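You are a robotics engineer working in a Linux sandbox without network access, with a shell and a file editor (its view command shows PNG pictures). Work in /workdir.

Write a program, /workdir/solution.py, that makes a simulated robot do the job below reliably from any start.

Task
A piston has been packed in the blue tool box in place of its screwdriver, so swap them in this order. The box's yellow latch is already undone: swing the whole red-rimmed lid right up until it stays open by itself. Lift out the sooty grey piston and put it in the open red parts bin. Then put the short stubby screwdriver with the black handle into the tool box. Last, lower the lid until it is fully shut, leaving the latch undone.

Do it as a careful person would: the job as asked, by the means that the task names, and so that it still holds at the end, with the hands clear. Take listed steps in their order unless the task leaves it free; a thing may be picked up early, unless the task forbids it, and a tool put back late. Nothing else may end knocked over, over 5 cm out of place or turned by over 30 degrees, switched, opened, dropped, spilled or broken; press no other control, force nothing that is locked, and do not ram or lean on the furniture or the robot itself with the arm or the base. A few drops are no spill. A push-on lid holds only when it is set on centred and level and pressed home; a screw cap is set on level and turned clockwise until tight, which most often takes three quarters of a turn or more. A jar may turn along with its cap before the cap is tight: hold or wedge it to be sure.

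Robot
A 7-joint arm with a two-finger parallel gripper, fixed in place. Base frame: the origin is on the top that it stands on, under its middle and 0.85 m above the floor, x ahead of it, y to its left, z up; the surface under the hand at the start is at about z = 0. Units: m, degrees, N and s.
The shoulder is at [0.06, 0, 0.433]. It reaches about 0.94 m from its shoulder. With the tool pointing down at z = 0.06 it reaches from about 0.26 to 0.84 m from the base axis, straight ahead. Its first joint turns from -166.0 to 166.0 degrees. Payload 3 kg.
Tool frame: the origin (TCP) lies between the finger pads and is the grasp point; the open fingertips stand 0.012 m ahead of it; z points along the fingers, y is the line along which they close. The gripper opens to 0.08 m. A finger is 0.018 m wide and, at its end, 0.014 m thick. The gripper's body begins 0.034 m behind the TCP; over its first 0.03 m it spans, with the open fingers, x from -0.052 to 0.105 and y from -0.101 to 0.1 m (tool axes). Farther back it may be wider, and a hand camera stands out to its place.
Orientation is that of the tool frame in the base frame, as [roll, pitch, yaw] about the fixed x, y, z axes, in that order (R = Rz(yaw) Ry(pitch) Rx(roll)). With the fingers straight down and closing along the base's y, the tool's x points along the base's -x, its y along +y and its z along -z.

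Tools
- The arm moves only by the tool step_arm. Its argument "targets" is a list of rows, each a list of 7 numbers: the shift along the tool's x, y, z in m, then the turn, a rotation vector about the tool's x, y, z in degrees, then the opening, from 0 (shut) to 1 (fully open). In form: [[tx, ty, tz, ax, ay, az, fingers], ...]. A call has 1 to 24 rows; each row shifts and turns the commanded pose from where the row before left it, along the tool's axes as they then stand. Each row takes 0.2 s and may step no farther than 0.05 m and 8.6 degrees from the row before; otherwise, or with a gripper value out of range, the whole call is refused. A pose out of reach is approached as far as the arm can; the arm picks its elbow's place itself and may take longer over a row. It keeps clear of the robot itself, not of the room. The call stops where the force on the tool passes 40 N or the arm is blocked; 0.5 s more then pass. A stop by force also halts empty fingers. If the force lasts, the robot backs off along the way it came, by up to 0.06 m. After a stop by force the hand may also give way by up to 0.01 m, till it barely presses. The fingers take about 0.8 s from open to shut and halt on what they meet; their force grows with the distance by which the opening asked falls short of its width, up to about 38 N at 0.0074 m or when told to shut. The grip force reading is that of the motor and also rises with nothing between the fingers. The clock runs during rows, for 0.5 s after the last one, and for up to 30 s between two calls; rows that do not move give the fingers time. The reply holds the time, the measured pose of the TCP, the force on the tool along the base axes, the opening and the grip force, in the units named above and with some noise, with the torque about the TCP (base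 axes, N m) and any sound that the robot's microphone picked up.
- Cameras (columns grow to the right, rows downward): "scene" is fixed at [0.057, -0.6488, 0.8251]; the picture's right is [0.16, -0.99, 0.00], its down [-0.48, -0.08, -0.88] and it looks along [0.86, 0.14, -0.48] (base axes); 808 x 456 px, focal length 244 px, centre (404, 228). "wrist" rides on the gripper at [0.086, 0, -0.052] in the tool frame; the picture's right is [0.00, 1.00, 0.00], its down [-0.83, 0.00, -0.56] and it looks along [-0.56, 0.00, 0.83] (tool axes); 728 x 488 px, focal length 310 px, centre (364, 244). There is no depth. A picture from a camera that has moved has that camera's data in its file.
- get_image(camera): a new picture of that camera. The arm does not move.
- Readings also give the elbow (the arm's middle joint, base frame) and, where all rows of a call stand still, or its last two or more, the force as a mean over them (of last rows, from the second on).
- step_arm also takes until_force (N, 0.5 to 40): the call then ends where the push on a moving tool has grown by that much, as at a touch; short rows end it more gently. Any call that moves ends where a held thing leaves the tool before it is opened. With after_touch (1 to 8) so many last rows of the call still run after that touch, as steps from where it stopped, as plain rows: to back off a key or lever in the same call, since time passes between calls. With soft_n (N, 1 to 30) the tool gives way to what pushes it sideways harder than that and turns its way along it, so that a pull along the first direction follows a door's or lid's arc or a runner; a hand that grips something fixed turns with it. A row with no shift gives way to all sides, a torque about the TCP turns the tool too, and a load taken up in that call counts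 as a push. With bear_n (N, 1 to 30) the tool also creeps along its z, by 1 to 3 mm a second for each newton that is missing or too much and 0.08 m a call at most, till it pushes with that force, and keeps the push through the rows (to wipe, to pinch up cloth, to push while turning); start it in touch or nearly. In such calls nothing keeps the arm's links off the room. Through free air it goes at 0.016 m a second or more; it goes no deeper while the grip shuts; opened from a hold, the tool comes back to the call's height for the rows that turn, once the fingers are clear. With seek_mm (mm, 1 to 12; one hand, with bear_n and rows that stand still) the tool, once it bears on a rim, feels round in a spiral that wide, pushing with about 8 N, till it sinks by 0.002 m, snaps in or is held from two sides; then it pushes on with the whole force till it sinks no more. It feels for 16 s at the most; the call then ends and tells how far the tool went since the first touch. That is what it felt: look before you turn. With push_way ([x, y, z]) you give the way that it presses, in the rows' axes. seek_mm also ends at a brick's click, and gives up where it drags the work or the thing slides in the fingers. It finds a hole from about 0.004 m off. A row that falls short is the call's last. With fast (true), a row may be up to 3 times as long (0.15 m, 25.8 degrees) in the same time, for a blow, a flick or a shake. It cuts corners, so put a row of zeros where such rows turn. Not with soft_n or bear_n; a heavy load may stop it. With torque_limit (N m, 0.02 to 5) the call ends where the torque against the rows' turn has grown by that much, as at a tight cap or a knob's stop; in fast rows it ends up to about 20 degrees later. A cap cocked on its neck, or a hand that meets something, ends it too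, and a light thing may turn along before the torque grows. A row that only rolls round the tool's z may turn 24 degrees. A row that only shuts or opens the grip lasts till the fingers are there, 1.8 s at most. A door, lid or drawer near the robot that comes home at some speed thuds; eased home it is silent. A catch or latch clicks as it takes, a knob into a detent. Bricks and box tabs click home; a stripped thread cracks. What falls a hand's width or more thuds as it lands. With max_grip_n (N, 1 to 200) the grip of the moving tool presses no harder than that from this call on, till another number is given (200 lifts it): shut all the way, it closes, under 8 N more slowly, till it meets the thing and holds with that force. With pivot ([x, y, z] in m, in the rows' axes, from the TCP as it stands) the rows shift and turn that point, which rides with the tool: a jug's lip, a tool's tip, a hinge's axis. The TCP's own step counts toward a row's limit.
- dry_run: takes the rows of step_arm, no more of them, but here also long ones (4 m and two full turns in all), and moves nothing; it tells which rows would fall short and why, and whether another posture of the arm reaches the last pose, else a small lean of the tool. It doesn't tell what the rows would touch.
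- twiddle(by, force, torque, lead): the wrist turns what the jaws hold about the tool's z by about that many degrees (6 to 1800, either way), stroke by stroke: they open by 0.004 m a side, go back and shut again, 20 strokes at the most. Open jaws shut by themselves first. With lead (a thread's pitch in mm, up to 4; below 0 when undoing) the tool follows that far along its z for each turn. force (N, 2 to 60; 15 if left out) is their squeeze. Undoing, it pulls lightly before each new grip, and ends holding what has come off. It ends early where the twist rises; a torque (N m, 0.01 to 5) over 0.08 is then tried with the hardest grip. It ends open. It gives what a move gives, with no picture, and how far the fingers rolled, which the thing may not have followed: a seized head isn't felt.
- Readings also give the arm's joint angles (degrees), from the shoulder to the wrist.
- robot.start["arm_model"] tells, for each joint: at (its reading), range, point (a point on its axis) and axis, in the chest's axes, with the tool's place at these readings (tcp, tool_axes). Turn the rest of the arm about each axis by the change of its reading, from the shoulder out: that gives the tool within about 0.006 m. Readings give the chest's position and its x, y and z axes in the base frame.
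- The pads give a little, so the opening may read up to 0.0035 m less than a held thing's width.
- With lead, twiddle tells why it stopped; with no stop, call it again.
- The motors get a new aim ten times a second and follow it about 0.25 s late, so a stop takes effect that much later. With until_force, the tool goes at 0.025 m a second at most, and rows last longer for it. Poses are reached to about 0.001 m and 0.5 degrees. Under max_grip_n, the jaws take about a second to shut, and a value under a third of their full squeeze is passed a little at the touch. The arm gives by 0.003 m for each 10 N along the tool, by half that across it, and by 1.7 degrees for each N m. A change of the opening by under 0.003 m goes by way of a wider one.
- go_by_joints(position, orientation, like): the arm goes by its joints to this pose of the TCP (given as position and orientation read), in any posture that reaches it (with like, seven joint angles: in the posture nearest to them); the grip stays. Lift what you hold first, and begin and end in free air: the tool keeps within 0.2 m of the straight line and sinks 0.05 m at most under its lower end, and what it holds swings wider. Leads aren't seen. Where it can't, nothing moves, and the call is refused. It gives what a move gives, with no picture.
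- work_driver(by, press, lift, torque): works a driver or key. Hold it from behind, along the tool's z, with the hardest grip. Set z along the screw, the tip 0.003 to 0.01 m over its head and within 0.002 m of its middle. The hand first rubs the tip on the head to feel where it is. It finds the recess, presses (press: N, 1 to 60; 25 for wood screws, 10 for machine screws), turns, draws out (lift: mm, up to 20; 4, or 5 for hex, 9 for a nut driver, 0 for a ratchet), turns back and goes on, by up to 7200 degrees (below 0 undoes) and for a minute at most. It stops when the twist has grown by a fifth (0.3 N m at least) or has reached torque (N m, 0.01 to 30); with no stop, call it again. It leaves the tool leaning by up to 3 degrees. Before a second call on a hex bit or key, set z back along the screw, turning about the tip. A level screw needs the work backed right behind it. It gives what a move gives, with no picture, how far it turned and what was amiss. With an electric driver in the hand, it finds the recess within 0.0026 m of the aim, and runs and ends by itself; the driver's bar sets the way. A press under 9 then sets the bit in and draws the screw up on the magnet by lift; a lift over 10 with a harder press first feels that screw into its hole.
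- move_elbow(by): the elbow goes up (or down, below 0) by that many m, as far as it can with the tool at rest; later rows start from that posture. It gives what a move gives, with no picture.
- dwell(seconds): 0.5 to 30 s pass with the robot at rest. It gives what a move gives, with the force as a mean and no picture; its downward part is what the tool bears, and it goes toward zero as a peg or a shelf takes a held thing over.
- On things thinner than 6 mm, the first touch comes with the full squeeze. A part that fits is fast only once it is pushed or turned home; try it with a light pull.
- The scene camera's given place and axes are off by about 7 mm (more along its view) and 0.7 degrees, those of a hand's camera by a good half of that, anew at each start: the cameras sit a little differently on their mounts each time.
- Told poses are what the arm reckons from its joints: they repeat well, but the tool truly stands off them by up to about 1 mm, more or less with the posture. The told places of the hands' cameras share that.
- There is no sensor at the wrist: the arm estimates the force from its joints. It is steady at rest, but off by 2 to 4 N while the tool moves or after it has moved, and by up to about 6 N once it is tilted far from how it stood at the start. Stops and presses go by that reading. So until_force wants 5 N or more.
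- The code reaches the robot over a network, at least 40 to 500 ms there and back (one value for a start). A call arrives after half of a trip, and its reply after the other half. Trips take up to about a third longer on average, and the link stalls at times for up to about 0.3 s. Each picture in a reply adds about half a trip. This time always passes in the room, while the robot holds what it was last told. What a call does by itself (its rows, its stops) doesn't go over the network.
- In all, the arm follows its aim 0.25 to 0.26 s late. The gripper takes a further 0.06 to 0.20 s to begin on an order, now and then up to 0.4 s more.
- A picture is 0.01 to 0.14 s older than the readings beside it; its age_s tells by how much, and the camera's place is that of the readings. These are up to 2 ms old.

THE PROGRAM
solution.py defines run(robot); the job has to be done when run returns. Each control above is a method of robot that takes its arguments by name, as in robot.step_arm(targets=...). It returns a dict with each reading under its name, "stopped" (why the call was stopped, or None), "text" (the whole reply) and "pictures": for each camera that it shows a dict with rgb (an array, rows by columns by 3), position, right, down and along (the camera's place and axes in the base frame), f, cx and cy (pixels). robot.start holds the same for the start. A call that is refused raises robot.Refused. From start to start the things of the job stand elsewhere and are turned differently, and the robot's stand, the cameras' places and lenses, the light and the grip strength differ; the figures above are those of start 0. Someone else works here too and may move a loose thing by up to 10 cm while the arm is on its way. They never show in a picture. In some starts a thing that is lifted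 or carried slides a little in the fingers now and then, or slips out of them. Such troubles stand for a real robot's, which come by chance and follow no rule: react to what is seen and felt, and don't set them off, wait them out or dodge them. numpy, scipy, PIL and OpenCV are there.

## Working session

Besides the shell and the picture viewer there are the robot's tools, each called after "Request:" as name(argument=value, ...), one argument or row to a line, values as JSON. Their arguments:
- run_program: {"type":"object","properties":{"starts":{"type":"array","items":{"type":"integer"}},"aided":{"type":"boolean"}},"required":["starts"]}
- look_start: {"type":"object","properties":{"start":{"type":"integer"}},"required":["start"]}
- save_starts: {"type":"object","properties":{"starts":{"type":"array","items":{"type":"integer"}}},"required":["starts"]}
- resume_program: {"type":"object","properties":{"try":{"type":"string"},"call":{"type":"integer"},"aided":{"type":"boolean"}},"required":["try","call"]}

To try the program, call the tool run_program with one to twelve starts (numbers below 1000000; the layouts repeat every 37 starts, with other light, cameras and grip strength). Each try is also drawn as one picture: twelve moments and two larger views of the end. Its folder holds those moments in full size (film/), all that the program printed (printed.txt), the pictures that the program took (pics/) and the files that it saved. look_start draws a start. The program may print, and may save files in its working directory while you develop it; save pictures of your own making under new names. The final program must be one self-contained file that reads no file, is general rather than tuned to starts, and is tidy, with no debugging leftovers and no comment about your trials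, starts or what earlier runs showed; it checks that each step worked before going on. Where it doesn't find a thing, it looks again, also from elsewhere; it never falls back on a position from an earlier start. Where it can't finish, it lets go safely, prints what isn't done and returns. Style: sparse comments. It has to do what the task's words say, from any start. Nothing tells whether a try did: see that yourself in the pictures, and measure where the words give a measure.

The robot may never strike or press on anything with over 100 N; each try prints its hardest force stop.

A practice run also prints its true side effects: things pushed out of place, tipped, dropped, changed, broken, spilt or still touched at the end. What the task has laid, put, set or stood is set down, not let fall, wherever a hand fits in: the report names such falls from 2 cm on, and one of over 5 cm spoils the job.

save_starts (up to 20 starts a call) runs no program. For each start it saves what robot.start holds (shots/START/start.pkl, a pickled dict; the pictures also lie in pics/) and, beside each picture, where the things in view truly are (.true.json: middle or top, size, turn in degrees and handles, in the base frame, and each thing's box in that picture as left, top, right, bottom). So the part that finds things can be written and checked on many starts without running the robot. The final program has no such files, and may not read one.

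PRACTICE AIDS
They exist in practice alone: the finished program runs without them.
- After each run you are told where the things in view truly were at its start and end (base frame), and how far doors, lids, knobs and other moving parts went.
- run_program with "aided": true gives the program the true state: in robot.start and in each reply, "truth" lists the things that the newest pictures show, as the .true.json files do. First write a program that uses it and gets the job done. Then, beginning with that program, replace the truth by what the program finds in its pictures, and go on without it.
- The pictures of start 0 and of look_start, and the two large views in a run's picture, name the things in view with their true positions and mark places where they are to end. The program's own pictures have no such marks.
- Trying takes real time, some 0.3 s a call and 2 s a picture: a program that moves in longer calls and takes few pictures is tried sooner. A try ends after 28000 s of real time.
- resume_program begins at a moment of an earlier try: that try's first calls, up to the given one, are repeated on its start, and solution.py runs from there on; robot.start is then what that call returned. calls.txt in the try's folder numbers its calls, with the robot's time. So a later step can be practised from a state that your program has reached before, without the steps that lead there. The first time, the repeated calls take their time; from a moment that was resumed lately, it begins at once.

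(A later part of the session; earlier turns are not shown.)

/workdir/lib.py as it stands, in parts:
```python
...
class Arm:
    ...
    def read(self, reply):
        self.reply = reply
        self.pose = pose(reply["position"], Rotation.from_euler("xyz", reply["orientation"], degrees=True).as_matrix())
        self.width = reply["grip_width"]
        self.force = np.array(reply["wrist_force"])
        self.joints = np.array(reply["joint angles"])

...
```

Request:
run_program(
  starts=[193,194,196,198,199,200,202,204,205,206,207,210],
)

```text
start 193: the program ran to its end; ended at 259 s after 94 calls; force stops 0; side effects: none; picture: runs/036_start193/film.png
truly, at the start (base frame, m): tool box lid middle [0.55, 0.004, 0.096], turned to -0.0 degrees (shut 0.0, open 100.0); stubby screwdriver middle [0.727, -0.08, 0.017], turned 131.0 degrees; yellow latch middle [0.529, -0.093, 0.102], turned to 79.8 degrees (shut 0.0, open 80.0)
truly, at the end (base frame, m): tool box lid middle [0.553, 0.01, 0.096], turned to -0.0 degrees (shut 0.0, open 100.0); sooty piston middle [0.875, 0.181, 0.028], turned -98.0 degrees; clear organiser cover middle [0.555, 0.01, 0.118], turned to -0.0 degrees (shut 0.0, open 85.0); left red clip middle [0.577, -0.06, 0.104], turned to -0.0 degrees (shut 0.0, open 80.0); yellow latch middle [0.532, -0.087, 0.102], turned to 79.6 degrees (shut 0.0, open 80.0); right red clip middle [0.627, -0.06, 0.104], turned to -0.0 degrees (shut 0.0, open 80.0); blue tool box middle [0.553, 0.006, 0.044], turned 0.0 degrees; open grease tin middle [0.59, 0.16, 0.018], turned 0.0 degrees; new air filter middle [0.45, 0.15, 0.027], turned 4.0 degrees; measuring jug middle [0.47, 0.3, 0.073], turned 20.0 degrees; new spark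 plug middle [0.28, 0.16, 0.044], turned 0.0 degrees; spark plug stand middle [0.28, 0.16, 0.011], turned 0.0 degrees
truly, parts that move: tool box lid turns from 0 (shut) to 100 (open) degrees: -0 at the start, -0 to 100 on the way, -0 at the end; yellow latch turns from 0 (shut) to 80 (open) degrees: 79.8 at the start, 79.3 to 80 on the way, 79.6 at the end; clear organiser cover turns from 0 (shut) to 85 (open) degrees: -0 at the start, -0 to 0.4 on the way, -0 at the end; left red clip turns from 0 (shut) to 80 (open) degrees: -0 at the start, -0 to -0 on the way, -0 at the end; right red clip turns from 0 (shut) to 80 (open) degrees: -0 at the start, -0 to -0 on the way, -0 at the end; degreaser bottle trigger turns from 0 (shut) to 20 (open) degrees: -0 at the start, -0 to -0 on the way, -0 at the end; kitchen scale tare button slides from 0 (shut) to 2 (open) mm: -0 at the start, -0 to -0 on the way, -0 at the end

start 194: the program ran to its end; ended at 288 s after 110 calls; force stops 0; side effects: none; picture: runs/036_start194/film.png
truly, at the start (base frame, m): tool box lid middle [0.45, 0.004, 0.096], turned to -0.0 degrees (shut 0.0, open 100.0); parts bin top [0.634, 0.305, 0.004], turned 176.0 degrees; stubby screwdriver middle [0.886, 0.009, 0.017], turned 33.0 degrees; lid middle [0.49, 0.51, 0.216], turned 10.0 degrees; clear organiser cover middle [0.451, 0.004, 0.118], turned to -0.0 degrees (shut 0.0, open 85.0); measuring jug middle [0.37, 0.3, 0.073], turned 20.0 degrees; new air filter middle [0.35, 0.15, 0.027], turned 4.0 degrees; open grease tin middle [0.49, 0.16, 0.018], turned 0.0 degrees; lid middle [0.78, 0.41, 0.236], turned 10.0 degrees; left red clip middle [0.474, -0.066, 0.104], turned to -0.0 degrees (shut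 0.0, open 80.0)
truly, at the end (base frame, m): tool box lid middle [0.446, 0.004, 0.096], turned to -0.0 degrees (shut 0.0, open 100.0); sooty piston middle [0.667, 0.323, 0.028], turned 92.0 degrees; clear organiser cover middle [0.447, 0.003, 0.118], turned to -0.0 degrees (shut 0.0, open 85.0); left red clip middle [0.469, -0.066, 0.104], turned to -0.0 degrees (shut 0.0, open 80.0); yellow latch middle [0.424, -0.093, 0.102], turned to 79.1 degrees (shut 0.0, open 80.0); right red clip middle [0.519, -0.066, 0.104], turned to -0.0 degrees (shut 0.0, open 80.0); blue tool box middle [0.446, 0.0, 0.044], turned 0.0 degrees; new air filter middle [0.35, 0.15, 0.027], turned 4.0 degrees; open grease tin middle [0.49, 0.16, 0.018], turned 0.0 degrees; measuring jug middle [0.37, 0.3, 0.073], turned 20.0 degrees; new spark plug middle [0.18, 0.16, 0.044], turned 0.0 degrees; spark plug stand middle [0.18, 0.16, 0.011], turned 0.0 degrees
truly, parts that move: tool box lid turns from 0 (shut) to 100 (open) degrees: -0 at the start, -0 to 100 on the way, -0 at the end; clear organiser cover turns from 0 (shut) to 85 (open) degrees: -0 at the start, -0 to 0.4 on the way, -0 at the end; left red clip turns from 0 (shut) to 80 (open) degrees: -0 at the start, -0 to -0 on the way, -0 at the end; right red clip turns from 0 (shut) to 80 (open) degrees: -0 at the start, -0 to -0 on the way, -0 at the end; yellow latch turns from 0 (shut) to 80 (open) degrees: 79.8 at the start, 78.6 to 80 on the way, 79.1 at the end; kitchen scale tare button slides from 0 (shut) to 2 (open) mm: -0 at the start, -0 to -0 on the way, -0 at the end; degreaser bottle trigger turns from 0 (shut) to 20 (open) degrees: -0 at the start, -0 to -0 on the way, -0 at the end

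start 196: the program ran to its end; ended at 506 s after 176 calls; force stops 0; side effects: box stubby screwdriver on the floor; picture: runs/036_start196/film.png
truly, at the start (base frame, m): tool box lid middle [0.45, 0.004, 0.096], turned to -0.0 degrees (shut 0.0, open 100.0); stubby screwdriver middle [0.854, -0.044, 0.017], turned -155.0 degrees; clear organiser cover middle [0.451, 0.004, 0.118], turned to -0.0 degrees (shut 0.0, open 85.0); yellow latch middle [0.429, -0.093, 0.102], turned to 79.8 degrees (shut 0.0, open 80.0); left red clip middle [0.474, -0.066, 0.104], turned to -0.0 degrees (shut 0.0, open 80.0); right red clip middle [0.524, -0.066, 0.104], turned to -0.0 degrees (shut 0.0, open 80.0); blue tool box middle [0.45, 0.0, 0.044], turned 0.0 degrees
truly, at the end (base frame, m): tool box lid middle [0.452, 0.094, 0.156], turned to 100.0 degrees (shut 0.0, open 100.0); parts bin top [0.725, 0.147, 0.004], turned 17.0 degrees; blue tool box top [0.452, 0.006, 0.004], turned 0.0 degrees; right red clip middle [0.526, 0.114, 0.222], turned to -0.0 degrees (shut 0.0, open 80.0); left red clip middle [0.476, 0.114, 0.222], turned to -0.0 degrees (shut 0.0, open 80.0); yellow latch middle [0.431, 0.117, 0.25], turned to 80.0 degrees (shut 0.0, open 80.0); clear organiser cover middle [0.453, 0.116, 0.152], turned to 0.4 degrees (shut 0.0, open 85.0); blue tool box middle [0.452, 0.002, 0.044], turned 0.0 degrees; parts bin middle [0.725, 0.147, 0.063], turned 17.0 degrees; open grease tin middle [0.49, 0.16, 0.018], turned 0.0 degrees; new air filter middle [0.35, 0.15, 0.027], turned 4.0 degrees
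truly, parts that move: tool box lid turns from 0 (shut) to 100 (open) degrees: -0 at the start, -0 to 100 on the way, 100 at the end; clear organiser cover turns from 0 (shut) to 85 (open) degrees: -0 at the start, -0 to 0.4 on the way, 0.4 at the end; yellow latch turns from 0 (shut) to 80 (open) degrees: 79.8 at the start, 79.7 to 80 on the way, 80 at the end; left red clip turns from 0 (shut) to 80 (open) degrees: -0 at the start, -0 to -0 on the way, -0 at the end; right red clip turns from 0 (shut) to 80 (open) degrees: -0 at the start, -0 to -0 on the way, -0 at the end; degreaser bottle trigger turns from 0 (shut) to 20 (open) degrees: -0 at the start, -0 to -0 on the way, -0 at the end; kitchen scale tare button slides from 0 (shut) to 2 (open) mm: -0 at the start, -0 to -0 on the way, -0 at the end
Stopped because the screwdriver was not found. Not done: put the screwdriver into the tool box; shut the lid.

start 198: the program ran to its end; ended at 350 s after 139 calls; force stops 0; side effects: none; picture: runs/036_start198/film.png
truly, at the start (base frame, m): tool box lid middle [0.45, 0.004, 0.096], turned to -0.0 degrees (shut 0.0, open 100.0); parts bin top [0.658, 0.225, 0.004], turned -173.0 degrees; stubby screwdriver middle [0.828, 0.214, 0.017], turned 10.0 degrees; right red clip middle [0.524, -0.066, 0.104], turned to -0.0 degrees (shut 0.0, open 80.0); left red clip middle [0.474, -0.066, 0.104], turned to -0.0 degrees (shut 0.0, open 80.0); yellow latch middle [0.429, -0.093, 0.102], turned to 79.8 degrees (shut 0.0, open 80.0); clear organiser cover middle [0.451, 0.004, 0.118], turned to -0.0 degrees (shut 0.0, open 85.0)
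truly, at the end (base frame, m): tool box lid middle [0.448, 0.0, 0.096], turned to -0.0 degrees (shut 0.0, open 100.0); clear organiser cover middle [0.449, 0.0, 0.118], turned to -0.0 degrees (shut 0.0, open 85.0); left red clip middle [0.472, -0.07, 0.104], turned to -0.0 degrees (shut 0.0, open 80.0); yellow latch middle [0.427, -0.097, 0.102], turned to 79.3 degrees (shut 0.0, open 80.0); right red clip middle [0.522, -0.07, 0.104], turned to -0.0 degrees (shut 0.0, open 80.0); blue tool box middle [0.448, -0.004, 0.044], turned 0.0 degrees; new air filter middle [0.35, 0.15, 0.027], turned 4.0 degrees; open grease tin middle [0.49, 0.16, 0.018], turned 0.0 degrees; measuring jug middle [0.37, 0.3, 0.073], turned 20.0 degrees; parts bin middle [0.658, 0.225, 0.063], turned -173.0 degrees; new spark plug middle [0.18, 0.16, 0.044], turned 0.0 degrees; spark plug stand middle [0.18, 0.16, 0.011], turned 0.0 degrees
truly, parts that move: tool box lid turns from 0 (shut) to 100 (open) degrees: -0 at the start, -0 to 100 on the way, -0 at the end; right red clip turns from 0 (shut) to 80 (open) degrees: -0 at the start, -0 to -0 on the way, -0 at the end; left red clip turns from 0 (shut) to 80 (open) degrees: -0 at the start, -0 to -0 on the way, -0 at the end; yellow latch turns from 0 (shut) to 80 (open) degrees: 79.8 at the start, 75.8 to 80 on the way, 79.3 at the end; clear organiser cover turns from 0 (shut) to 85 (open) degrees: -0 at the start, -0 to 0.4 on the way, -0 at the end; kitchen scale tare button slides from 0 (shut) to 2 (open) mm: -0 at the start, -0 to -0 on the way, -0 at the end; degreaser bottle trigger turns from 0 (shut) to 20 (open) degrees: -0 at the start, -0 to -0 on the way, -0 at the end; ultrasonic bath power button slides from 0 (shut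) to 2 (open) mm: -0 at the start, -0 to -0 on the way, -0 at the end

start 199: the program ran to its end; ended at 289 s after 115 calls; force stops 0; side effects: piston on the floor; picture: runs/036_start199/film.png
truly, at the start (base frame, m): tool box lid middle [0.55, 0.004, 0.096], turned to -0.0 degrees (shut 0.0, open 100.0); stubby screwdriver middle [0.886, -0.013, 0.017], turned -83.0 degrees; yellow latch middle [0.529, -0.093, 0.102], turned to 79.8 degrees (shut 0.0, open 80.0); clear organiser cover middle [0.551, 0.004, 0.118], turned to -0.0 degrees (shut 0.0, open 85.0); left red clip middle [0.574, -0.066, 0.104], turned to -0.0 degrees (shut 0.0, open 80.0); right red clip middle [0.624, -0.066, 0.104], turned to -0.0 degrees (shut 0.0, open 80.0); blue tool box middle [0.55, 0.0, 0.044], turned 0.0 degrees
truly, at the end (base frame, m): tool box lid middle [0.548, 0.09, 0.156], turned to 100.0 degrees (shut 0.0, open 100.0); stubby screwdriver middle [0.886, -0.013, 0.017], turned -83.0 degrees; blue tool box top [0.547, 0.002, 0.004], turned -1.0 degrees; right red clip middle [0.622, 0.11, 0.222], turned to -0.0 degrees (shut 0.0, open 80.0); yellow latch middle [0.527, 0.113, 0.25], turned to 79.4 degrees (shut 0.0, open 80.0); clear organiser cover middle [0.549, 0.112, 0.152], turned to 0.4 degrees (shut 0.0, open 85.0); blue tool box middle [0.547, -0.002, 0.044], turned -1.0 degrees; open grease tin middle [0.59, 0.16, 0.018], turned 0.0 degrees; parts bin middle [0.813, 0.223, 0.063], turned 116.0 degrees; new air filter middle [0.45, 0.15, 0.027], turned 4.0 degrees
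truly, parts that move: tool box lid turns from 0 (shut) to 100 (open) degrees: -0 at the start, -0 to 100 on the way, 100 at the end; yellow latch turns from 0 (shut) to 80 (open) degrees: 79.8 at the start, 79.2 to 79.8 on the way, 79.4 at the end; clear organiser cover turns from 0 (shut) to 85 (open) degrees: -0 at the start, -0 to 0.4 on the way, 0.4 at the end; left red clip turns from 0 (shut) to 80 (open) degrees: -0 at the start, -0 to -0 on the way, -0 at the end; right red clip turns from 0 (shut) to 80 (open) degrees: -0 at the start, -0 to -0 on the way, -0 at the end; degreaser bottle trigger turns from 0 (shut) to 20 (open) degrees: -0 at the start, -0 to -0 on the way, -0 at the end; kitchen scale tare button slides from 0 (shut) to 2 (open) mm: -0 at the start, -0 to -0 on the way, -0 at the end; ultrasonic bath power button slides from 0 (shut) to 2 (open) mm: -0 at the start, -0 to -0 on the way, -0 at the end
Stopped because the piston was not found. Not done: put the piston into the parts bin; put the screwdriver into the tool box; shut the lid.

start 200: the program ran to its end; ended at 270 s after 107 calls; force stops 0; side effects: none; picture: runs/036_start200/film.png
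truly, at the start (base frame, m): tool box lid middle [0.45, 0.004, 0.096], turned to -0.0 degrees (shut 0.0, open 100.0); parts bin top [0.704, 0.153, 0.004], turned -3.0 degrees; stubby screwdriver middle [0.836, 0.005, 0.017], turned 101.0 degrees; yellow latch middle [0.429, -0.093, 0.102], turned to 79.8 degrees (shut 0.0, open 80.0); left red clip middle [0.474, -0.066, 0.104], turned to -0.0 degrees (shut 0.0, open 80.0); right red clip middle [0.524, -0.066, 0.104], turned to -0.0 degrees (shut 0.0, open 80.0); clear organiser cover middle [0.451, 0.004, 0.118], turned to -0.0 degrees (shut 0.0, open 85.0)
truly, at the end (base frame, m): tool box lid middle [0.448, 0.01, 0.096], turned to -0.0 degrees (shut 0.0, open 100.0); sooty piston middle [0.654, 0.121, 0.028], turned -78.0 degrees; parts bin top [0.704, 0.153, 0.004], turned -3.0 degrees; clear organiser cover middle [0.45, 0.01, 0.118], turned to -0.0 degrees (shut 0.0, open 85.0); left red clip middle [0.473, -0.06, 0.104], turned to 0.0 degrees (shut 0.0, open 80.0); yellow latch middle [0.428, -0.087, 0.102], turned to 79.8 degrees (shut 0.0, open 80.0); right red clip middle [0.523, -0.06, 0.104], turned to 0.0 degrees (shut 0.0, open 80.0); blue tool box middle [0.448, 0.006, 0.044], turned 0.0 degrees; new air filter middle [0.35, 0.15, 0.027], turned 4.0 degrees; open grease tin middle [0.49, 0.16, 0.018], turned 0.0 degrees; measuring jug middle [0.37, 0.3, 0.073], turned 20.0 degrees; parts bin middle [0.704, 0.153, 0.063], turned -3.0 degrees; new spark plug middle [0.18, 0.16, 0.044], turned 0.0 degrees; spark plug stand middle [0.18, 0.16, 0.011], turned 0.0 degrees; degreaser bottle trigger middle [0.141, 0.29, 0.18], turned to -0.0 degrees (shut 0.0, open 20.0)
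truly, parts that move: tool box lid turns from 0 (shut) to 100 (open) degrees: -0 at the start, -0 to 100 on the way, -0 at the end; yellow latch turns from 0 (shut) to 80 (open) degrees: 79.8 at the start, 79.2 to 80 on the way, 79.8 at the end; left red clip turns from 0 (shut) to 80 (open) degrees: -0 at the start, -0 to -0 on the way, 0 at the end; right red clip turns from 0 (shut) to 80 (open) degrees: -0 at the start, -0 to -0 on the way, 0 at the end; clear organiser cover turns from 0 (shut) to 85 (open) degrees: -0 at the start, -0 to 0.4 on the way, -0 at the end; degreaser bottle trigger turns from 0 (shut) to 20 (open) degrees: -0 at the start, -0 to -0 on the way, -0 at the end

start 202: the program ran to its end; ended at 286 s after 107 calls; force stops 0; side effects: none; picture: runs/036_start202/film.png
truly, at the start (base frame, m): tool box lid middle [0.55, 0.004, 0.096], turned to -0.0 degrees (shut 0.0, open 100.0); stubby screwdriver middle [0.879, -0.02, 0.017], turned -9.0 degrees; degreaser bottle trigger middle [0.241, 0.29, 0.18], turned to -0.0 degrees (shut 0.0, open 20.0); bottom right small-parts cabinet drawer middle [0.196, 0.545, 0.449], slid to 0.0 (shut 0.0, open 0.125); third right small-parts cabinet drawer middle [0.196, 0.545, 0.522], slid to 0.0 (shut 0.0, open 0.125); bottom third small-parts cabinet drawer middle [0.099, 0.545, 0.449], slid to 0.0 (shut 0.0, open 0.125); third third small-parts cabinet drawer middle [0.099, 0.545, 0.522], slid to 0.0 (shut 0.0, open 0.125); degreaser bottle middle [0.27, 0.3, 0.112], turned 20.0 degrees; second third small-parts cabinet drawer middle [0.099, 0.545, 0.595], slid to 0.0 (shut 0.0, open 0.125); top right small-parts cabinet drawer middle [0.196, 0.545, 0.668], slid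 to 0.0 (shut 0.0, open 0.125); bath lid middle [0.03, 0.452, 0.196], turned 0.0 degrees; measuring jug middle [0.47, 0.3, 0.073], turned 20.0 degrees; ultrasonic bath plug middle [0.25, 0.618, 0.16], turned 0.0 degrees; top third small-parts cabinet drawer middle [0.099, 0.545, 0.668], slid to 0.0 (shut 0.0, open 0.125); lid middle [0.59, 0.51, 0.216], turned 10.0 degrees; new spark plug middle [0.28, 0.16, 0.044], turned 0.0 degrees
truly, at the end (base frame, m): tool box lid middle [0.545, 0.0, 0.096], turned to -0.0 degrees (shut 0.0, open 100.0); sooty piston middle [0.871, 0.209, 0.028], turned 45.0 degrees; clear organiser cover middle [0.547, 0.0, 0.118], turned to -0.0 degrees (shut 0.0, open 85.0); left red clip middle [0.569, -0.069, 0.104], turned to -0.0 degrees (shut 0.0, open 80.0); yellow latch middle [0.524, -0.096, 0.102], turned to 79.5 degrees (shut 0.0, open 80.0); right red clip middle [0.619, -0.069, 0.104], turned to -0.0 degrees (shut 0.0, open 80.0); blue tool box middle [0.545, -0.003, 0.044], turned 0.0 degrees; new air filter middle [0.45, 0.15, 0.027], turned 4.0 degrees; open grease tin middle [0.59, 0.16, 0.018], turned 0.0 degrees; measuring jug middle [0.47, 0.3, 0.073], turned 20.0 degrees; new spark plug middle [0.28, 0.16, 0.044], turned 0.0 degrees; spark plug stand middle [0.28, 0.16, 0.011], turned 0.0 degrees
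truly, parts that move: tool box lid turns from 0 (shut) to 100 (open) degrees: -0 at the start, -0 to 100 on the way, -0 at the end; degreaser bottle trigger turns from 0 (shut) to 20 (open) degrees: -0 at the start, -0 to -0 on the way, -0 at the end; bottom right small-parts cabinet drawer slides from 0 (shut) to 125 (open) mm: 0 at the start, 0 to 0 on the way, 0 at the end; third right small-parts cabinet drawer slides from 0 (shut) to 125 (open) mm: 0 at the start, 0 to 0 on the way, 0 at the end; bottom third small-parts cabinet drawer slides from 0 (shut) to 125 (open) mm: 0 at the start, 0 to 0 on the way, 0 at the end; third third small-parts cabinet drawer slides from 0 (shut) to 125 (open) mm: 0 at the start, 0 to 0 on the way, 0 at the end; second third small-parts cabinet drawer slides from 0 (shut) to 125 (open) mm: 0 at the start, 0 to 0 on the way, 0 at the end; top right small-parts cabinet drawer slides from 0 (shut) to 125 (open) mm: 0 at the start, 0 to 0 on the way, 0 at the end

start 204: the program ran to its end; ended at 380 s after 134 calls; force stops 0; side effects: none; picture: runs/036_start204/film.png
truly, at the start (base frame, m): tool box lid middle [0.55, 0.004, 0.096], turned to -0.0 degrees (shut 0.0, open 100.0); stubby screwdriver middle [0.872, -0.033, 0.017], turned -149.0 degrees; degreaser bottle trigger middle [0.241, 0.29, 0.18], turned to -0.0 degrees (shut 0.0, open 20.0); measuring jug middle [0.47, 0.3, 0.073], turned 20.0 degrees; bottom right small-parts cabinet drawer middle [0.196, 0.545, 0.449], slid to 0.0 (shut 0.0, open 0.125); degreaser bottle middle [0.27, 0.3, 0.112], turned 20.0 degrees; lid middle [0.59, 0.51, 0.216], turned 10.0 degrees; clear organiser cover middle [0.551, 0.004, 0.118], turned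 to -0.0 degrees (shut 0.0, open 85.0); new air filter middle [0.45, 0.15, 0.027], turned 4.0 degrees; new spark plug middle [0.28, 0.16, 0.044], turned 0.0 degrees
truly, at the end (base frame, m): tool box lid middle [0.548, 0.001, 0.096], turned to -0.0 degrees (shut 0.0, open 100.0); sooty piston middle [0.675, 0.242, 0.028], turned -84.0 degrees; clear organiser cover middle [0.549, 0.001, 0.118], turned to -0.0 degrees (shut 0.0, open 85.0); left red clip middle [0.572, -0.068, 0.104], turned to -0.0 degrees (shut 0.0, open 80.0); yellow latch middle [0.527, -0.095, 0.102], turned to 79.1 degrees (shut 0.0, open 80.0); right red clip middle [0.622, -0.068, 0.104], turned to -0.0 degrees (shut 0.0, open 80.0); blue tool box middle [0.548, -0.002, 0.044], turned 0.0 degrees; new air filter middle [0.45, 0.15, 0.027], turned 4.0 degrees; open grease tin middle [0.59, 0.16, 0.018], turned 0.0 degrees; measuring jug middle [0.47, 0.3, 0.073], turned 20.0 degrees; new spark plug middle [0.28, 0.16, 0.044], turned 0.0 degrees; parts bin middle [0.72, 0.27, 0.063], turned 0.0 degrees; spark plug stand middle [0.28, 0.16, 0.011], turned 0.0 degrees
truly, parts that move: tool box lid turns from 0 (shut) to 100 (open) degrees: -0 at the start, -0 to 100 on the way, -0 at the end; degreaser bottle trigger turns from 0 (shut) to 20 (open) degrees: -0 at the start, -0 to -0 on the way, -0 at the end; bottom right small-parts cabinet drawer slides from 0 (shut) to 125 (open) mm: 0 at the start, 0 to 0 on the way, 0 at the end; clear organiser cover turns from 0 (shut) to 85 (open) degrees: -0 at the start, -0 to 0.4 on the way, -0 at the end; left red clip turns from 0 (shut) to 80 (open) degrees: -0 at the start, -0 to -0 on the way, -0 at the end; right red clip turns from 0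 (shut) to 80 (open) degrees: -0 at the start, -0 to -0 on the way, -0 at the end; yellow latch turns from 0 (shut) to 80 (open) degrees: 79.8 at the start, 79.1 to 79.8 on the way, 79.1 at the end; kitchen scale tare button slides from 0 (shut) to 2 (open) mm: -0 at the start, -0 to -0 on the way, -0 at the end

start 205: the program ran to its end; ended at 231 s after 94 calls; force stops 0; side effects: none; picture: runs/036_start205/film.png
truly, at the start (base frame, m): tool box lid middle [0.55, 0.004, 0.096], turned to -0.0 degrees (shut 0.0, open 100.0); stubby screwdriver middle [0.806, -0.081, 0.017], turned 101.0 degrees; yellow latch middle [0.529, -0.093, 0.102], turned to 79.8 degrees (shut 0.0, open 80.0); left red clip middle [0.574, -0.066, 0.104], turned to -0.0 degrees (shut 0.0, open 80.0); clear organiser cover middle [0.551, 0.004, 0.118], turned to -0.0 degrees (shut 0.0, open 85.0); right red clip middle [0.624, -0.066, 0.104], turned to -0.0 degrees (shut 0.0, open 80.0)
truly, at the end (base frame, m): tool box lid middle [0.555, 0.008, 0.096], turned to -0.0 degrees (shut 0.0, open 100.0); sooty piston middle [0.679, 0.23, 0.028], turned -68.0 degrees; parts bin top [0.72, 0.27, 0.004], turned 0.0 degrees; clear organiser cover middle [0.556, 0.008, 0.118], turned to -0.0 degrees (shut 0.0, open 85.0); left red clip middle [0.58, -0.061, 0.104], turned to -0.0 degrees (shut 0.0, open 80.0); yellow latch middle [0.535, -0.089, 0.102], turned to 79.7 degrees (shut 0.0, open 80.0); right red clip middle [0.63, -0.061, 0.104], turned to -0.0 degrees (shut 0.0, open 80.0); blue tool box middle [0.555, 0.005, 0.044], turned 0.0 degrees; open grease tin middle [0.59, 0.16, 0.018], turned 0.0 degrees; new air filter middle [0.45, 0.15, 0.027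], turned 4.0 degrees; measuring jug middle [0.47, 0.3, 0.073], turned 20.0 degrees; new spark plug middle [0.28, 0.16, 0.044], turned 0.0 degrees; parts bin middle [0.72, 0.27, 0.063], turned 0.0 degrees; spark plug stand middle [0.28, 0.16, 0.011], turned 0.0 degrees
truly, parts that move: tool box lid turns from 0 (shut) to 100 (open) degrees: -0 at the start, -0 to 100 on the way, -0 at the end; yellow latch turns from 0 (shut) to 80 (open) degrees: 79.8 at the start, 79 to 80 on the way, 79.7 at the end; left red clip turns from 0 (shut) to 80 (open) degrees: -0 at the start, -0 to -0 on the way, -0 at the end; clear organiser cover turns from 0 (shut) to 85 (open) degrees: -0 at the start, -0 to 0.4 on the way, -0 at the end; right red clip turns from 0 (shut) to 80 (open) degrees: -0 at the start, -0 to -0 on the way, -0 at the end; degreaser bottle trigger turns from 0 (shut) to 20 (open) degrees: -0 at the start, -0 to -0 on the way, -0 at the end; kitchen scale tare button slides from 0 (shut) to 2 (open) mm: -0 at the start, -0 to -0 on the way, -0 at the end

start 206: the program ran to its end; ended at 311 s after 124 calls; force stops 0; side effects: none; picture: runs/036_start206/film.png
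truly, at the start (base frame, m): tool box lid middle [0.45, 0.004, 0.096], turned to -0.0 degrees (shut 0.0, open 100.0); parts bin top [0.734, 0.207, 0.004], turned -47.0 degrees; stubby screwdriver middle [0.855, -0.097, 0.017], turned -148.0 degrees; clear organiser cover middle [0.451, 0.004, 0.118], turned to -0.0 degrees (shut 0.0, open 85.0); left red clip middle [0.474, -0.066, 0.104], turned to -0.0 degrees (shut 0.0, open 80.0); yellow latch middle [0.429, -0.093, 0.102], turned to 79.8 degrees (shut 0.0, open 80.0); right red clip middle [0.524, -0.066, 0.104], turned to -0.0 degrees (shut 0.0, open 80.0); blue tool box middle [0.45, 0.0, 0.044], turned 0.0 degrees; new air filter middle [0.35, 0.15, 0.027], turned 4.0 degrees; open grease tin middle [0.49, 0.16, 0.018], turned 0.0 degrees
truly, at the end (base frame, m): tool box lid middle [0.45, 0.093, 0.156], turned to 100.0 degrees (shut 0.0, open 100.0); sooty piston middle [0.699, 0.236, 0.028], turned -134.0 degrees; parts bin top [0.734, 0.207, 0.004], turned -47.0 degrees; blue tool box top [0.45, 0.005, 0.004], turned 0.0 degrees; right red clip middle [0.524, 0.113, 0.222], turned to -0.0 degrees (shut 0.0, open 80.0); left red clip middle [0.474, 0.114, 0.222], turned to -0.0 degrees (shut 0.0, open 80.0); yellow latch middle [0.429, 0.116, 0.25], turned to 80.0 degrees (shut 0.0, open 80.0); clear organiser cover middle [0.451, 0.115, 0.152], turned to 0.4 degrees (shut 0.0, open 85.0); blue tool box middle [0.45, 0.002, 0.044], turned 0.0 degrees; open grease tin middle [0.49, 0.16, 0.018], turned 0.0 degrees; parts bin middle [0.734, 0.207, 0.063], turned -47.0 degrees
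truly, parts that move: tool box lid turns from 0 (shut) to 100 (open) degrees: -0 at the start, -0 to 100 on the way, 100 at the end; clear organiser cover turns from 0 (shut) to 85 (open) degrees: -0 at the start, -0 to 0.4 on the way, 0.4 at the end; left red clip turns from 0 (shut) to 80 (open) degrees: -0 at the start, -0 to -0 on the way, -0 at the end; yellow latch turns from 0 (shut) to 80 (open) degrees: 79.8 at the start, 79.7 to 80 on the way, 80 at the end; right red clip turns from 0 (shut) to 80 (open) degrees: -0 at the start, -0 to -0 on the way, -0 at the end; kitchen scale tare button slides from 0 (shut) to 2 (open) mm: -0 at the start, -0 to -0 on the way, -0 at the end; degreaser bottle trigger turns from 0 (shut) to 20 (open) degrees: -0 at the start, -0 to -0 on the way, -0 at the end
Stopped because the screwdriver was not found. Not done: put the screwdriver into the tool box; shut the lid.

start 207: the program ran to its end; ended at 482 s after 176 calls; force stops 0; side effects: none; picture: runs/036_start207/film.png
truly, at the start (base frame, m): tool box lid middle [0.45, 0.004, 0.096], turned to -0.0 degrees (shut 0.0, open 100.0); stubby screwdriver middle [0.874, 0.032, 0.017], turned 112.0 degrees; lid middle [0.49, 0.51, 0.216], turned 10.0 degrees; bottom right small-parts cabinet drawer middle [0.096, 0.545, 0.449], slid to 0.0 (shut 0.0, open 0.125); third right small-parts cabinet drawer middle [0.096, 0.545, 0.522], slid to 0.0 (shut 0.0, open 0.125); measuring jug middle [0.37, 0.3, 0.073], turned 20.0 degrees; second right small-parts cabinet drawer middle [0.096, 0.545, 0.595], slid to 0.0 (shut 0.0, open 0.125); degreaser bottle middle [0.17, 0.3, 0.112], turned 20.0 degrees; motor oil bottle middle [0.49, 0.51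, 0.112], turned 10.0 degrees; kitchen scale tare button middle [0.305, 0.404, 0.019], slid to -0.0 (shut 0.0, open 0.002); ultrasonic bath plug middle [0.15, 0.618, 0.16], turned 0.0 degrees; kitchen scale middle [0.25, 0.49, 0.009], turned 0.0 degrees; new air filter middle [0.35, 0.15, 0.027], turned 4.0 degrees
truly, at the end (base frame, m): tool box lid middle [0.447, 0.006, 0.096], turned to -0.0 degrees (shut 0.0, open 100.0); sooty piston middle [0.638, 0.229, 0.028], turned 4.0 degrees; clear organiser cover middle [0.448, 0.006, 0.118], turned to -0.0 degrees (shut 0.0, open 85.0); left red clip middle [0.471, -0.064, 0.104], turned to -0.0 degrees (shut 0.0, open 80.0); yellow latch middle [0.426, -0.091, 0.102], turned to 79.7 degrees (shut 0.0, open 80.0); right red clip middle [0.521, -0.064, 0.104], turned to -0.0 degrees (shut 0.0, open 80.0); blue tool box middle [0.447, 0.002, 0.044], turned 0.0 degrees; new air filter middle [0.35, 0.15, 0.027], turned 4.0 degrees; open grease tin middle [0.49, 0.16, 0.018], turned 0.0 degrees; measuring jug middle [0.37, 0.3, 0.073], turned 20.0 degrees; new spark plug middle [0.18, 0.16, 0.044], turned 0.0 degrees; parts bin middle [0.687, 0.198, 0.063], turned -70.0 degrees; spark plug stand middle [0.18, 0.16, 0.011], turned 0.0 degrees
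truly, parts that move: tool box lid turns from 0 (shut) to 100 (open) degrees: -0 at the start, -0 to 100 on the way, -0 at the end; bottom right small-parts cabinet drawer slides from 0 (shut) to 125 (open) mm: 0 at the start, 0 to 0 on the way, 0 at the end; third right small-parts cabinet drawer slides from 0 (shut) to 125 (open) mm: 0 at the start, 0 to 0 on the way, 0 at the end; second right small-parts cabinet drawer slides from 0 (shut) to 125 (open) mm: 0 at the start, 0 to 0 on the way, 0 at the end; kitchen scale tare button slides from 0 (shut) to 2 (open) mm: -0 at the start, -0 to -0 on the way, -0 at the end; clear organiser cover turns from 0 (shut) to 85 (open) degrees: -0 at the start, -0 to 0.4 on the way, -0 at the end; left red clip turns from 0 (shut) to 80 (open) degrees: -0 at the start, -0 to -0 on the way, -0 at the end; yellow latch turns from 0 (shut) to 80 (open) degrees: 79.8 at the start, 79.7 to 80 on the way, 79.7 at the end

start 210: the program ran to its end; ended at 337 s after 130 calls; force stops 0; side effects: none; picture: runs/036_start210/film.png
truly, at the start (base frame, m): tool box lid middle [0.45, 0.004, 0.096], turned to -0.0 degrees (shut 0.0, open 100.0); stubby screwdriver middle [0.859, -0.043, 0.017], turned 165.0 degrees; lid middle [0.49, 0.51, 0.216], turned 10.0 degrees; measuring jug middle [0.37, 0.3, 0.073], turned 20.0 degrees; degreaser bottle middle [0.17, 0.3, 0.112], turned 20.0 degrees; new air filter middle [0.35, 0.15, 0.027], turned 4.0 degrees; clear organiser cover middle [0.451, 0.004, 0.118], turned to -0.0 degrees (shut 0.0, open 85.0); motor oil bottle middle [0.49, 0.51, 0.112], turned 10.0 degrees; open grease tin middle [0.49, 0.16, 0.018], turned 0.0 degrees; kitchen scale tare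 button middle [0.305, 0.404, 0.019], slid to -0.0 (shut 0.0, open 0.002); bottom right small-parts cabinet drawer middle [0.095, 0.545, 0.449], slid to 0.0 (shut 0.0, open 0.125); new spark plug middle [0.18, 0.16, 0.044], turned 0.0 degrees; lid middle [0.78, 0.41, 0.236], turned 10.0 degrees; spark plug stand middle [0.18, 0.16, 0.011], turned 0.0 degrees; blue tool box middle [0.45, 0.0, 0.044], turned 0.0 degrees; left red clip middle [0.474, -0.066, 0.104], turned to -0.0 degrees (shut 0.0, open 80.0)
truly, at the end (base frame, m): tool box lid middle [0.45, 0.002, 0.096], turned to -0.0 degrees (shut 0.0, open 100.0); sooty piston middle [0.68, 0.124, 0.028], turned -106.0 degrees; clear organiser cover middle [0.452, 0.002, 0.118], turned to -0.0 degrees (shut 0.0, open 85.0); left red clip middle [0.475, -0.067, 0.104], turned to 0.0 degrees (shut 0.0, open 80.0); yellow latch middle [0.43, -0.094, 0.102], turned to 79.7 degrees (shut 0.0, open 80.0); right red clip middle [0.525, -0.067, 0.104], turned to 0.0 degrees (shut 0.0, open 80.0); blue tool box middle [0.45, -0.001, 0.044], turned 0.0 degrees; open grease tin middle [0.49, 0.16, 0.018], turned 0.0 degrees; new air filter middle [0.35, 0.15, 0.027], turned 4.0 degrees; measuring jug middle [0.37, 0.3, 0.073], turned 20.0 degrees; parts bin middle [0.721, 0.152, 0.063], turned -9.0 degrees; new spark plug middle [0.18, 0.16, 0.044], turned 0.0 degrees; spark plug stand middle [0.18, 0.16, 0.011], turned 0.0 degrees
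truly, parts that move: tool box lid turns from 0 (shut) to 100 (open) degrees: -0 at the start, -0 to 100 on the way, -0 at the end; clear organiser cover turns from 0 (shut) to 85 (open) degrees: -0 at the start, -0 to 0.4 on the way, -0 at the end; kitchen scale tare button slides from 0 (shut) to 2 (open) mm: -0 at the start, -0 to -0 on the way, -0 at the end; bottom right small-parts cabinet drawer slides from 0 (shut) to 125 (open) mm: 0 at the start, 0 to 0 on the way, 0 at the end; left red clip turns from 0 (shut) to 80 (open) degrees: -0 at the start, -0 to -0 on the way, 0 at the end; right red clip turns from 0 (shut) to 80 (open) degrees: -0 at the start, -0 to -0 on the way, 0 at the end; yellow latch turns from 0 (shut) to 80 (open) degrees: 79.8 at the start, 78.7 to 79.9 on the way, 79.7 at the end; degreaser bottle trigger turns from 0 (shut) to 20 (open) degrees: -0 at the start, -0 to -0 on the way, -0 at the end
```

```bash
cd /workdir; python sm.py 036 | cut -c1-200; for s in 196 199 206; do echo == $s; grep -v -E "search|elbow|^[0-9]+   way" runs/036_start$s/log.txt | grep -B7 -A7 SETBACK | cut -c1-190 | head -60; done
```

```text
036_start193 pick-p@11 w38.2 put.61(-0 -1 0.0) FEEL 0.0067 -0.0064 STOP@148:clock: 147.9 pick-s@14 w34.9 put.73(0 -1 0.3) way27.7@15 
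036_start194 pick-p@13 w39.4 put.80(-0 0 -0.1) pick-s@16 w35.1 put.79(0 2 0.1) 
036_start196 pick-p@11 w39.3 put.72(0 -1 0.1) pick-s@14 w5.3 ASIDE STOP@255:clock: 255.3 SETBACK:a thing slipped out pick-s@20 w37.0 SETBACK:a thing slipped out pick-s@25 w35.6 STOP@384:clock: 384.2 S
036_start198 pick-p@15 w39.6 put.84(-1 -1 0.1) pick-s@18 w35.3 ASIDE pick-s@20 w34.8 put.71(0 1 0.1) 
036_start199 pick-p@11 w39.8 STOP@154:clock: 154.1 SETBACK:a thing slipped out Stopped because the piston was not found. Not done: put the piston into the parts bin; put the screwdriver into the tool 
036_start200 pick-p@11 w39.0 put.82(0 -0 0.0) pick-s@14 w34.6 put.65(1 -1 0.1) STOP@212:clock: 211.6 short(-1 1 3 F0 1 1) 
036_start202 pick-p@15 w39.0 put.72(-2 -1 0.3) pick-s@18 w35.3 put.73(0 1 -0.1) 
036_start204 pick-p@13 w39.5 put.73(-0 -3 0.4) STOP@172:clock: 171.6 pick-s@16 w5.2 ASIDE STOP@236:clock: 235.9 SETBACK:a thing slipped out pick-s@19 w34.8 SETBACK:a thing slipped out pick-s@22 w34.8 
036_start205 pick-p@11 w39.3 put.72(-0 -2 0.3) pick-s@14 w34.2 put.81(0 1 0.1) STOP@185:clock: 184.9 
036_start206 pick-p@11 w39.7 put.74(0 -2 0.3) pick-s@14 w34.9 SETBACK:a thing slipped out Stopped because the screwdriver was not found. Not done: put the screwdriver into the tool box; shut the lid.
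036_start207 pick-p@11 w39.8 STOP@154:clock: 154.2 SETBACK:a thing slipped out pick-p@17 RAKE 12.3 0.0800 -0.0000 STOP@244:clock: 243.8 pick-p@19 w39.8 put.68(1 0 -0.5) pick-s@22 w5.0 ASIDE STOP@373:c
036_start210 pick-p@13 STOP@118:clock: 117.9 short(1 1 9 F-1 -1 0) SETBACK:the hand met something pick-p@17 w43.6 put.80(1 -1 0.4) pick-s@20 w35.2 put.71(0 1 0.3) 
== 196
grip_force: 24.0
joint angles: [1.7, 58.7, -6.8, 70.1, 8.4, 49.5, -162.7]
joints allow a turn about the tool's z of: [300.0, -60.0]
chest position: [0.0, -0.0, 0.4331]
chest axes: [[1.0, 0.0, 0.0], [0.0, 1.0, 0.0], [0.0, 0.0, 1.0]]
heard: thud
stopped in row 8: the held thing left the tool; the commanded pose is now the measured one 0.0222 -0.0155 0.0020
257 SETBACK a thing slipped out of the fingers
265 look 15 0.6696 0.1761 0.3041 155.6
265 bin 0.4621 0.8623 0.7256 0.1517 17.0
269 look 16 0.5813 0.1293 0.3047 155.7
269 bin 0.5618 0.8331 0.7256 0.1517 17.0
274 look 17 0.4521 -0.0171 0.3006 89.8
274 shut 0.3588 0.3294
274 open 1.2 0.9466
--
285 look 19 0.7688 0.0505 0.3038 90.0
285   grey screwdriver 0.7682 -0.0104 0.0165 -105.5 0.76 | 0.7276 0.0270 0.0165 20.6 0.49 | 0.7487 0.0344 0.0165 20.0 0.44 |
303 look 20 0.7678 -0.0154 0.1549 -94.8
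303   grey screwdriver 0.7694 -0.0100 0.0165 -106.4 0.69 | 0.7658 -0.0388 0.0165 84.0 0.35 | 0.7032 0.0578 0.0205 -72.4 0.29 |
303 pick screwdriver 0.0012 0.0005 0.0000 0.9000 0.7694 -0.0100 0.0165 -106.4
315 lowered -0.0004 -0.0008 -0.0001 -1.6 -2.0 0.0000
316 gripped 0.0370 0.0019 -0.0000 0.0011 -0.9767 -0.0000 -0.2144 -1.7 -1.9 -0.6000
319 SETBACK a thing slipped out of the fingers
326 look 21 0.7209 0.0888 0.3036 -94.9
326 bin 0.4417 0.8274 0.7260 0.1517 17.0
329 look 22 0.6335 0.0417 0.3039 -94.9
329 bin 0.5293 0.8072 0.7260 0.1517 16.8
339 look 23 0.4530 -0.0175 0.3007 89.7
339 shut 0.3529 0.3162
339 open 1.1 0.9454
--
grip_force: 23.0
joint angles: [-9.0, 36.4, 4.2, 111.7, -5.3, 32.0, 43.7]
joints allow a turn about the tool's z of: [110.0, -290.0]
chest position: [-0.0001, -0.0, 0.4331]
chest axes: [[1.0, 0.0, 0.0], [0.0, 1.0, 0.0], [0.0, 0.0, 1.0]]
heard: thud, thud
stopped in row 8: the held thing left the tool; the commanded pose is now the measured one -0.0143 -0.2112 0.0056
386 SETBACK a thing slipped out of the fingers
394 look 26 0.7690 0.1088 0.3044 -45.1
394 bin 0.4426 0.8359 0.7257 0.1517 17.0
397 look 27 0.6804 0.0606 0.3035 -45.1
397 bin 0.5752 0.8155 0.7257 0.1517 17.0
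404 look 28 0.4523 -0.0159 0.3003 90.1
404 shut 0.3767 0.3089
404 open 1.1 0.9460
== 199
grip_force: 15.0
joint angles: [15.4, 52.5, -0.9, 71.6, -18.9, 48.0, -86.4]
joints allow a turn about the tool's z of: [230.0, -130.0]
chest position: [0.0, 0.0001, 0.4331]
chest axes: [[1.0, 0.0002, 0.0], [-0.0002, 1.0, 0.0], [0.0, 0.0, 1.0]]
heard: thud, thud, thud
stopped in row 15: the held thing left the tool; the commanded pose is now the measured one 0.0295 0.0224 0.0063
156 SETBACK a thing slipped out of the fingers
161 look 12 0.7719 0.2665 0.3050 127.6
161 bin 0.4750 0.8200 0.8105 0.2231 115.8
163 look 13 0.6968 0.2038 0.3042 127.6
163 bin 0.5486 0.8169 0.8097 0.2223 115.2
168 look 14 0.5439 -0.0252 0.3000 89.2
168 shut 0.4344 0.3088
168 open 1.1 0.9423
== 206
162 look 13 0.7425 0.1815 0.3040 -47.1
162   grey piston 0.6982 0.2366 0.0275 30.0 0.84 | 0.6928 0.2331 0.0240 43.8 0.70 | 0.6591 0.2141 0.0240 13.2 0.45 |
180 look 14 0.8672 -0.0884 0.1547 -145.4
180   grey screwdriver 0.8757 -0.0831 0.0165 -148.8 0.74 | 0.8544 -0.0906 0.0165 10.3 0.40 |
180 pick screwdriver 0.0004 0.0002 0.0000 0.3000 0.8757 -0.0831 0.0165 -148.8
190 lowered 0.0006 -0.0005 0.0008 -1.0 -1.1 0.5000
192 gripped 0.0349 -0.0009 -0.0000 0.0026 -0.8795 0.0000 -0.4759 -0.2000 -2.2 1.1
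203 SETBACK a thing slipped out of the fingers
214 look 15 0.4481 -0.0175 0.3008 89.9
214 shut 0.3757 0.3159
214 open 1.1 0.9480
214 box 0.4487 0.0019 0.0000 -0.1067 100.0
221 look 16 0.8369 -0.0354 0.3040 119.7
221   grey screwdriver
225 look 17 0.4320 0.0614 0.3036 105.1
```

View /workdir/runs/036_start199/film.png

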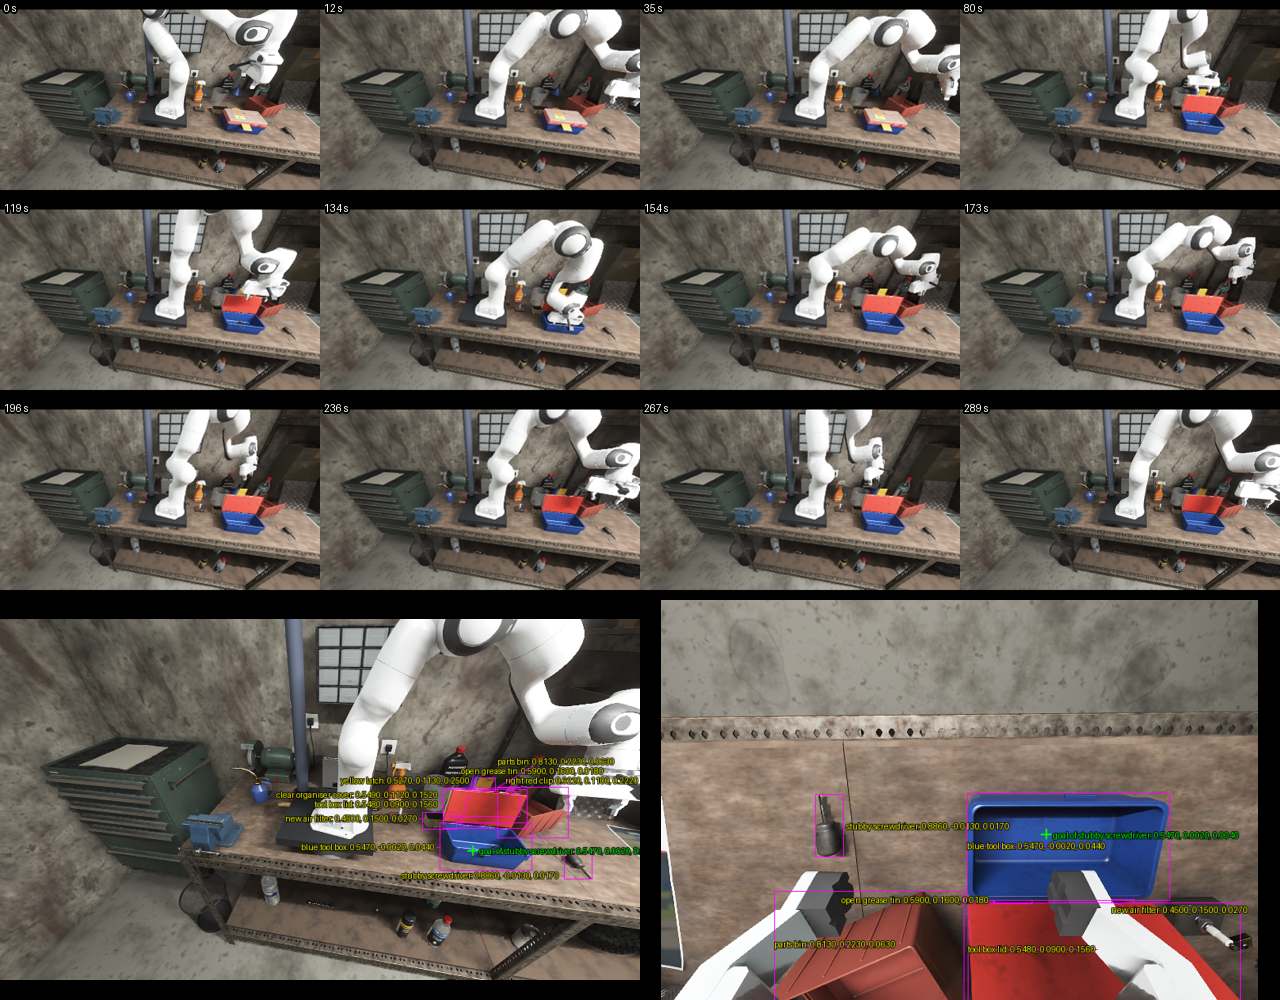

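```bash
cd /workdir && cat > slips.py <<'E'
import re,glob,sys
for d in sorted(glob.glob('runs/0*')):
    if not any(d[5:].startswith(p) for p in sys.argv[1:]): continue
    try: L=open(d+'/log.txt').read().split('\n')
    except: continue
    g=None;pos=None;heard='';what=''
    for i,l in enumerate(L):
        if ' pick ' in l: what=l.split()[2][:3]
        if ' gripped ' in l: g=l.split();pos=None;heard=''
        if l.startswith('position'): pos=l[10:]
        if l.startswith('heard'): heard=l[7:]
        if 'SETBACK a thing' in l:
            nxt=[m.split()[3:5] for m in L[i:] if re.match(r'\d+   grey \w+ \S+ \S+ \S+ \S+ (0\.[7-9]|1\.)',m)][:1]
            print(d[5:],what,'w',g[2],pos,heard,'->',nxt)
E
python slips.py 025 026 036; for s in 196 206; do echo == $s;  grep -E "^[0-9]+ " runs/036_start$s/log.txt | grep -v -E "look|grey|shut|open|bin|box" | tail -14 | cut -c1-150; done; grep -E "^(19[0-9]|20[0-9]) " runs/036_start206/log.txt;  awk '$2>188 && $2<206' runs/036_start206/calls.txt
```

```text
025_start111 pis w 0.0396 [0.7311, 0.2886, 0.1991]  -> [['0.8368', '0.2866']]
025_start123 pis w 0.0390 [0.8573, 0.1198, 0.0884]  -> [['0.8906', '0.1740']]
026_start112 scr w 0.0344 [0.8164, -0.0166, 0.058]  -> [['0.8178', '-0.0156']]
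026_start112 scr w 0.0347 [0.8179, -0.018, 0.0594]  -> [['0.8135', '-0.0193']]
026_start112 scr w 0.0350 [0.8138, -0.0215, 0.0609]  -> [['0.8071', '-0.0348']]
026_start112 scr w 0.0350 [0.8065, -0.0361, 0.0573]  -> [['0.8102', '-0.0334']]
026_start115 scr w 0.0050 None  -> [['0.8871', '-0.1134']]
026_start115 scr w 0.0050 [0.8455, -0.0853, 0.0575]  -> [['0.8847', '-0.1138']]
026_start117 scr w 0.0350 [0.5358, -0.0406, 0.1497]  -> [['0.6633', '-0.0861']]
026_start147 scr w 0.0053 None  -> [['0.8087', '0.0294']]
026_start160 scr w 0.0050 None  -> [['0.7045', '-0.0795']]
026_start160 scr w 0.0358 [0.7097, -0.0795, 0.1251]  -> [['0.7065', '-0.0690']]
036_start196 scr w 0.0053 [0.819, -0.039, 0.15] thud -> [['0.7687', '-0.0107']]
036_start196 scr w 0.0370 None  -> [['0.7535', '-0.0176']]
036_start196 scr w 0.0356 [0.673, -0.0512, 0.1498] thud, thud -> []
036_start199 pis w 0.0398 [0.826, 0.1688, 0.2249] thud, thud, thud -> [['0.4184', '0.1655']]
036_start204 scr w 0.0052 [0.7781, -0.0309, 0.1259]  -> [['0.7872', '-0.0170']]
036_start204 scr w 0.0348 None  -> [['0.7913', '-0.0181']]
036_start206 scr w 0.0349 None  -> []
036_start207 pis w 0.0398 [0.4479, -0.0067, 0.18]  -> [['0.3684', '0.0005']]
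036_start207 scr w 0.0050 [0.7757, 0.0251, 0.1238] thud -> [['0.7015', '-0.0228']]
== 196
441   way 3.2 0.3040
445   way 3.3 0.3040
452   way 3.0 0.3040
458 elbow 0.0000 -0.5587
458   way 3.0 0.3040
462   way 3.0 0.3040
469 elbow 0.0000 0.9739
469   way 3.0 0.3040
473   way 3.0 0.3040
477   way 3.0 0.3040
482   way 3.0 0.3040
486   way 4.1 0.3040
491   way 4.9 0.3040
496   way 3.3 0.3040
== 206
258 elbow 0.0000 0.0235
258   way 3.6 0.3040
262   way 3.4 0.3040
267   way 3.0 0.3040
273 elbow 0.0000 0.4169
273   way 3.0 0.3040
278   way 3.0 0.3040
285 elbow 0.0000 0.5210
285   way 3.0 0.3040
289   way 3.0 0.3040
293   way 3.0 0.3040
297   way 3.0 0.3040
300   way 6.7 0.3040
305   way 3.0 0.3040
190 lowered 0.0006 -0.0005 0.0008 -1.0 -1.1 0.5000
192 gripped 0.0349 -0.0009 -0.0000 0.0026 -0.8795 0.0000 -0.4759 -0.2000 -2.2 1.1
194   search 0.7387 0.0000 0.0000 0.4421 -0.0189 0.0256 85.4 -13.4 6.9
194   way 2.9 0.1750
203 SETBACK a thing slipped out of the fingers
205   way 2.5 0.3000
69 190.5 s step_arm
70 191.9 s step_arm
71 193.9 s step_arm
72 202.7 s step_arm
73 203.9 s step_arm
74 205.2 s step_arm
```

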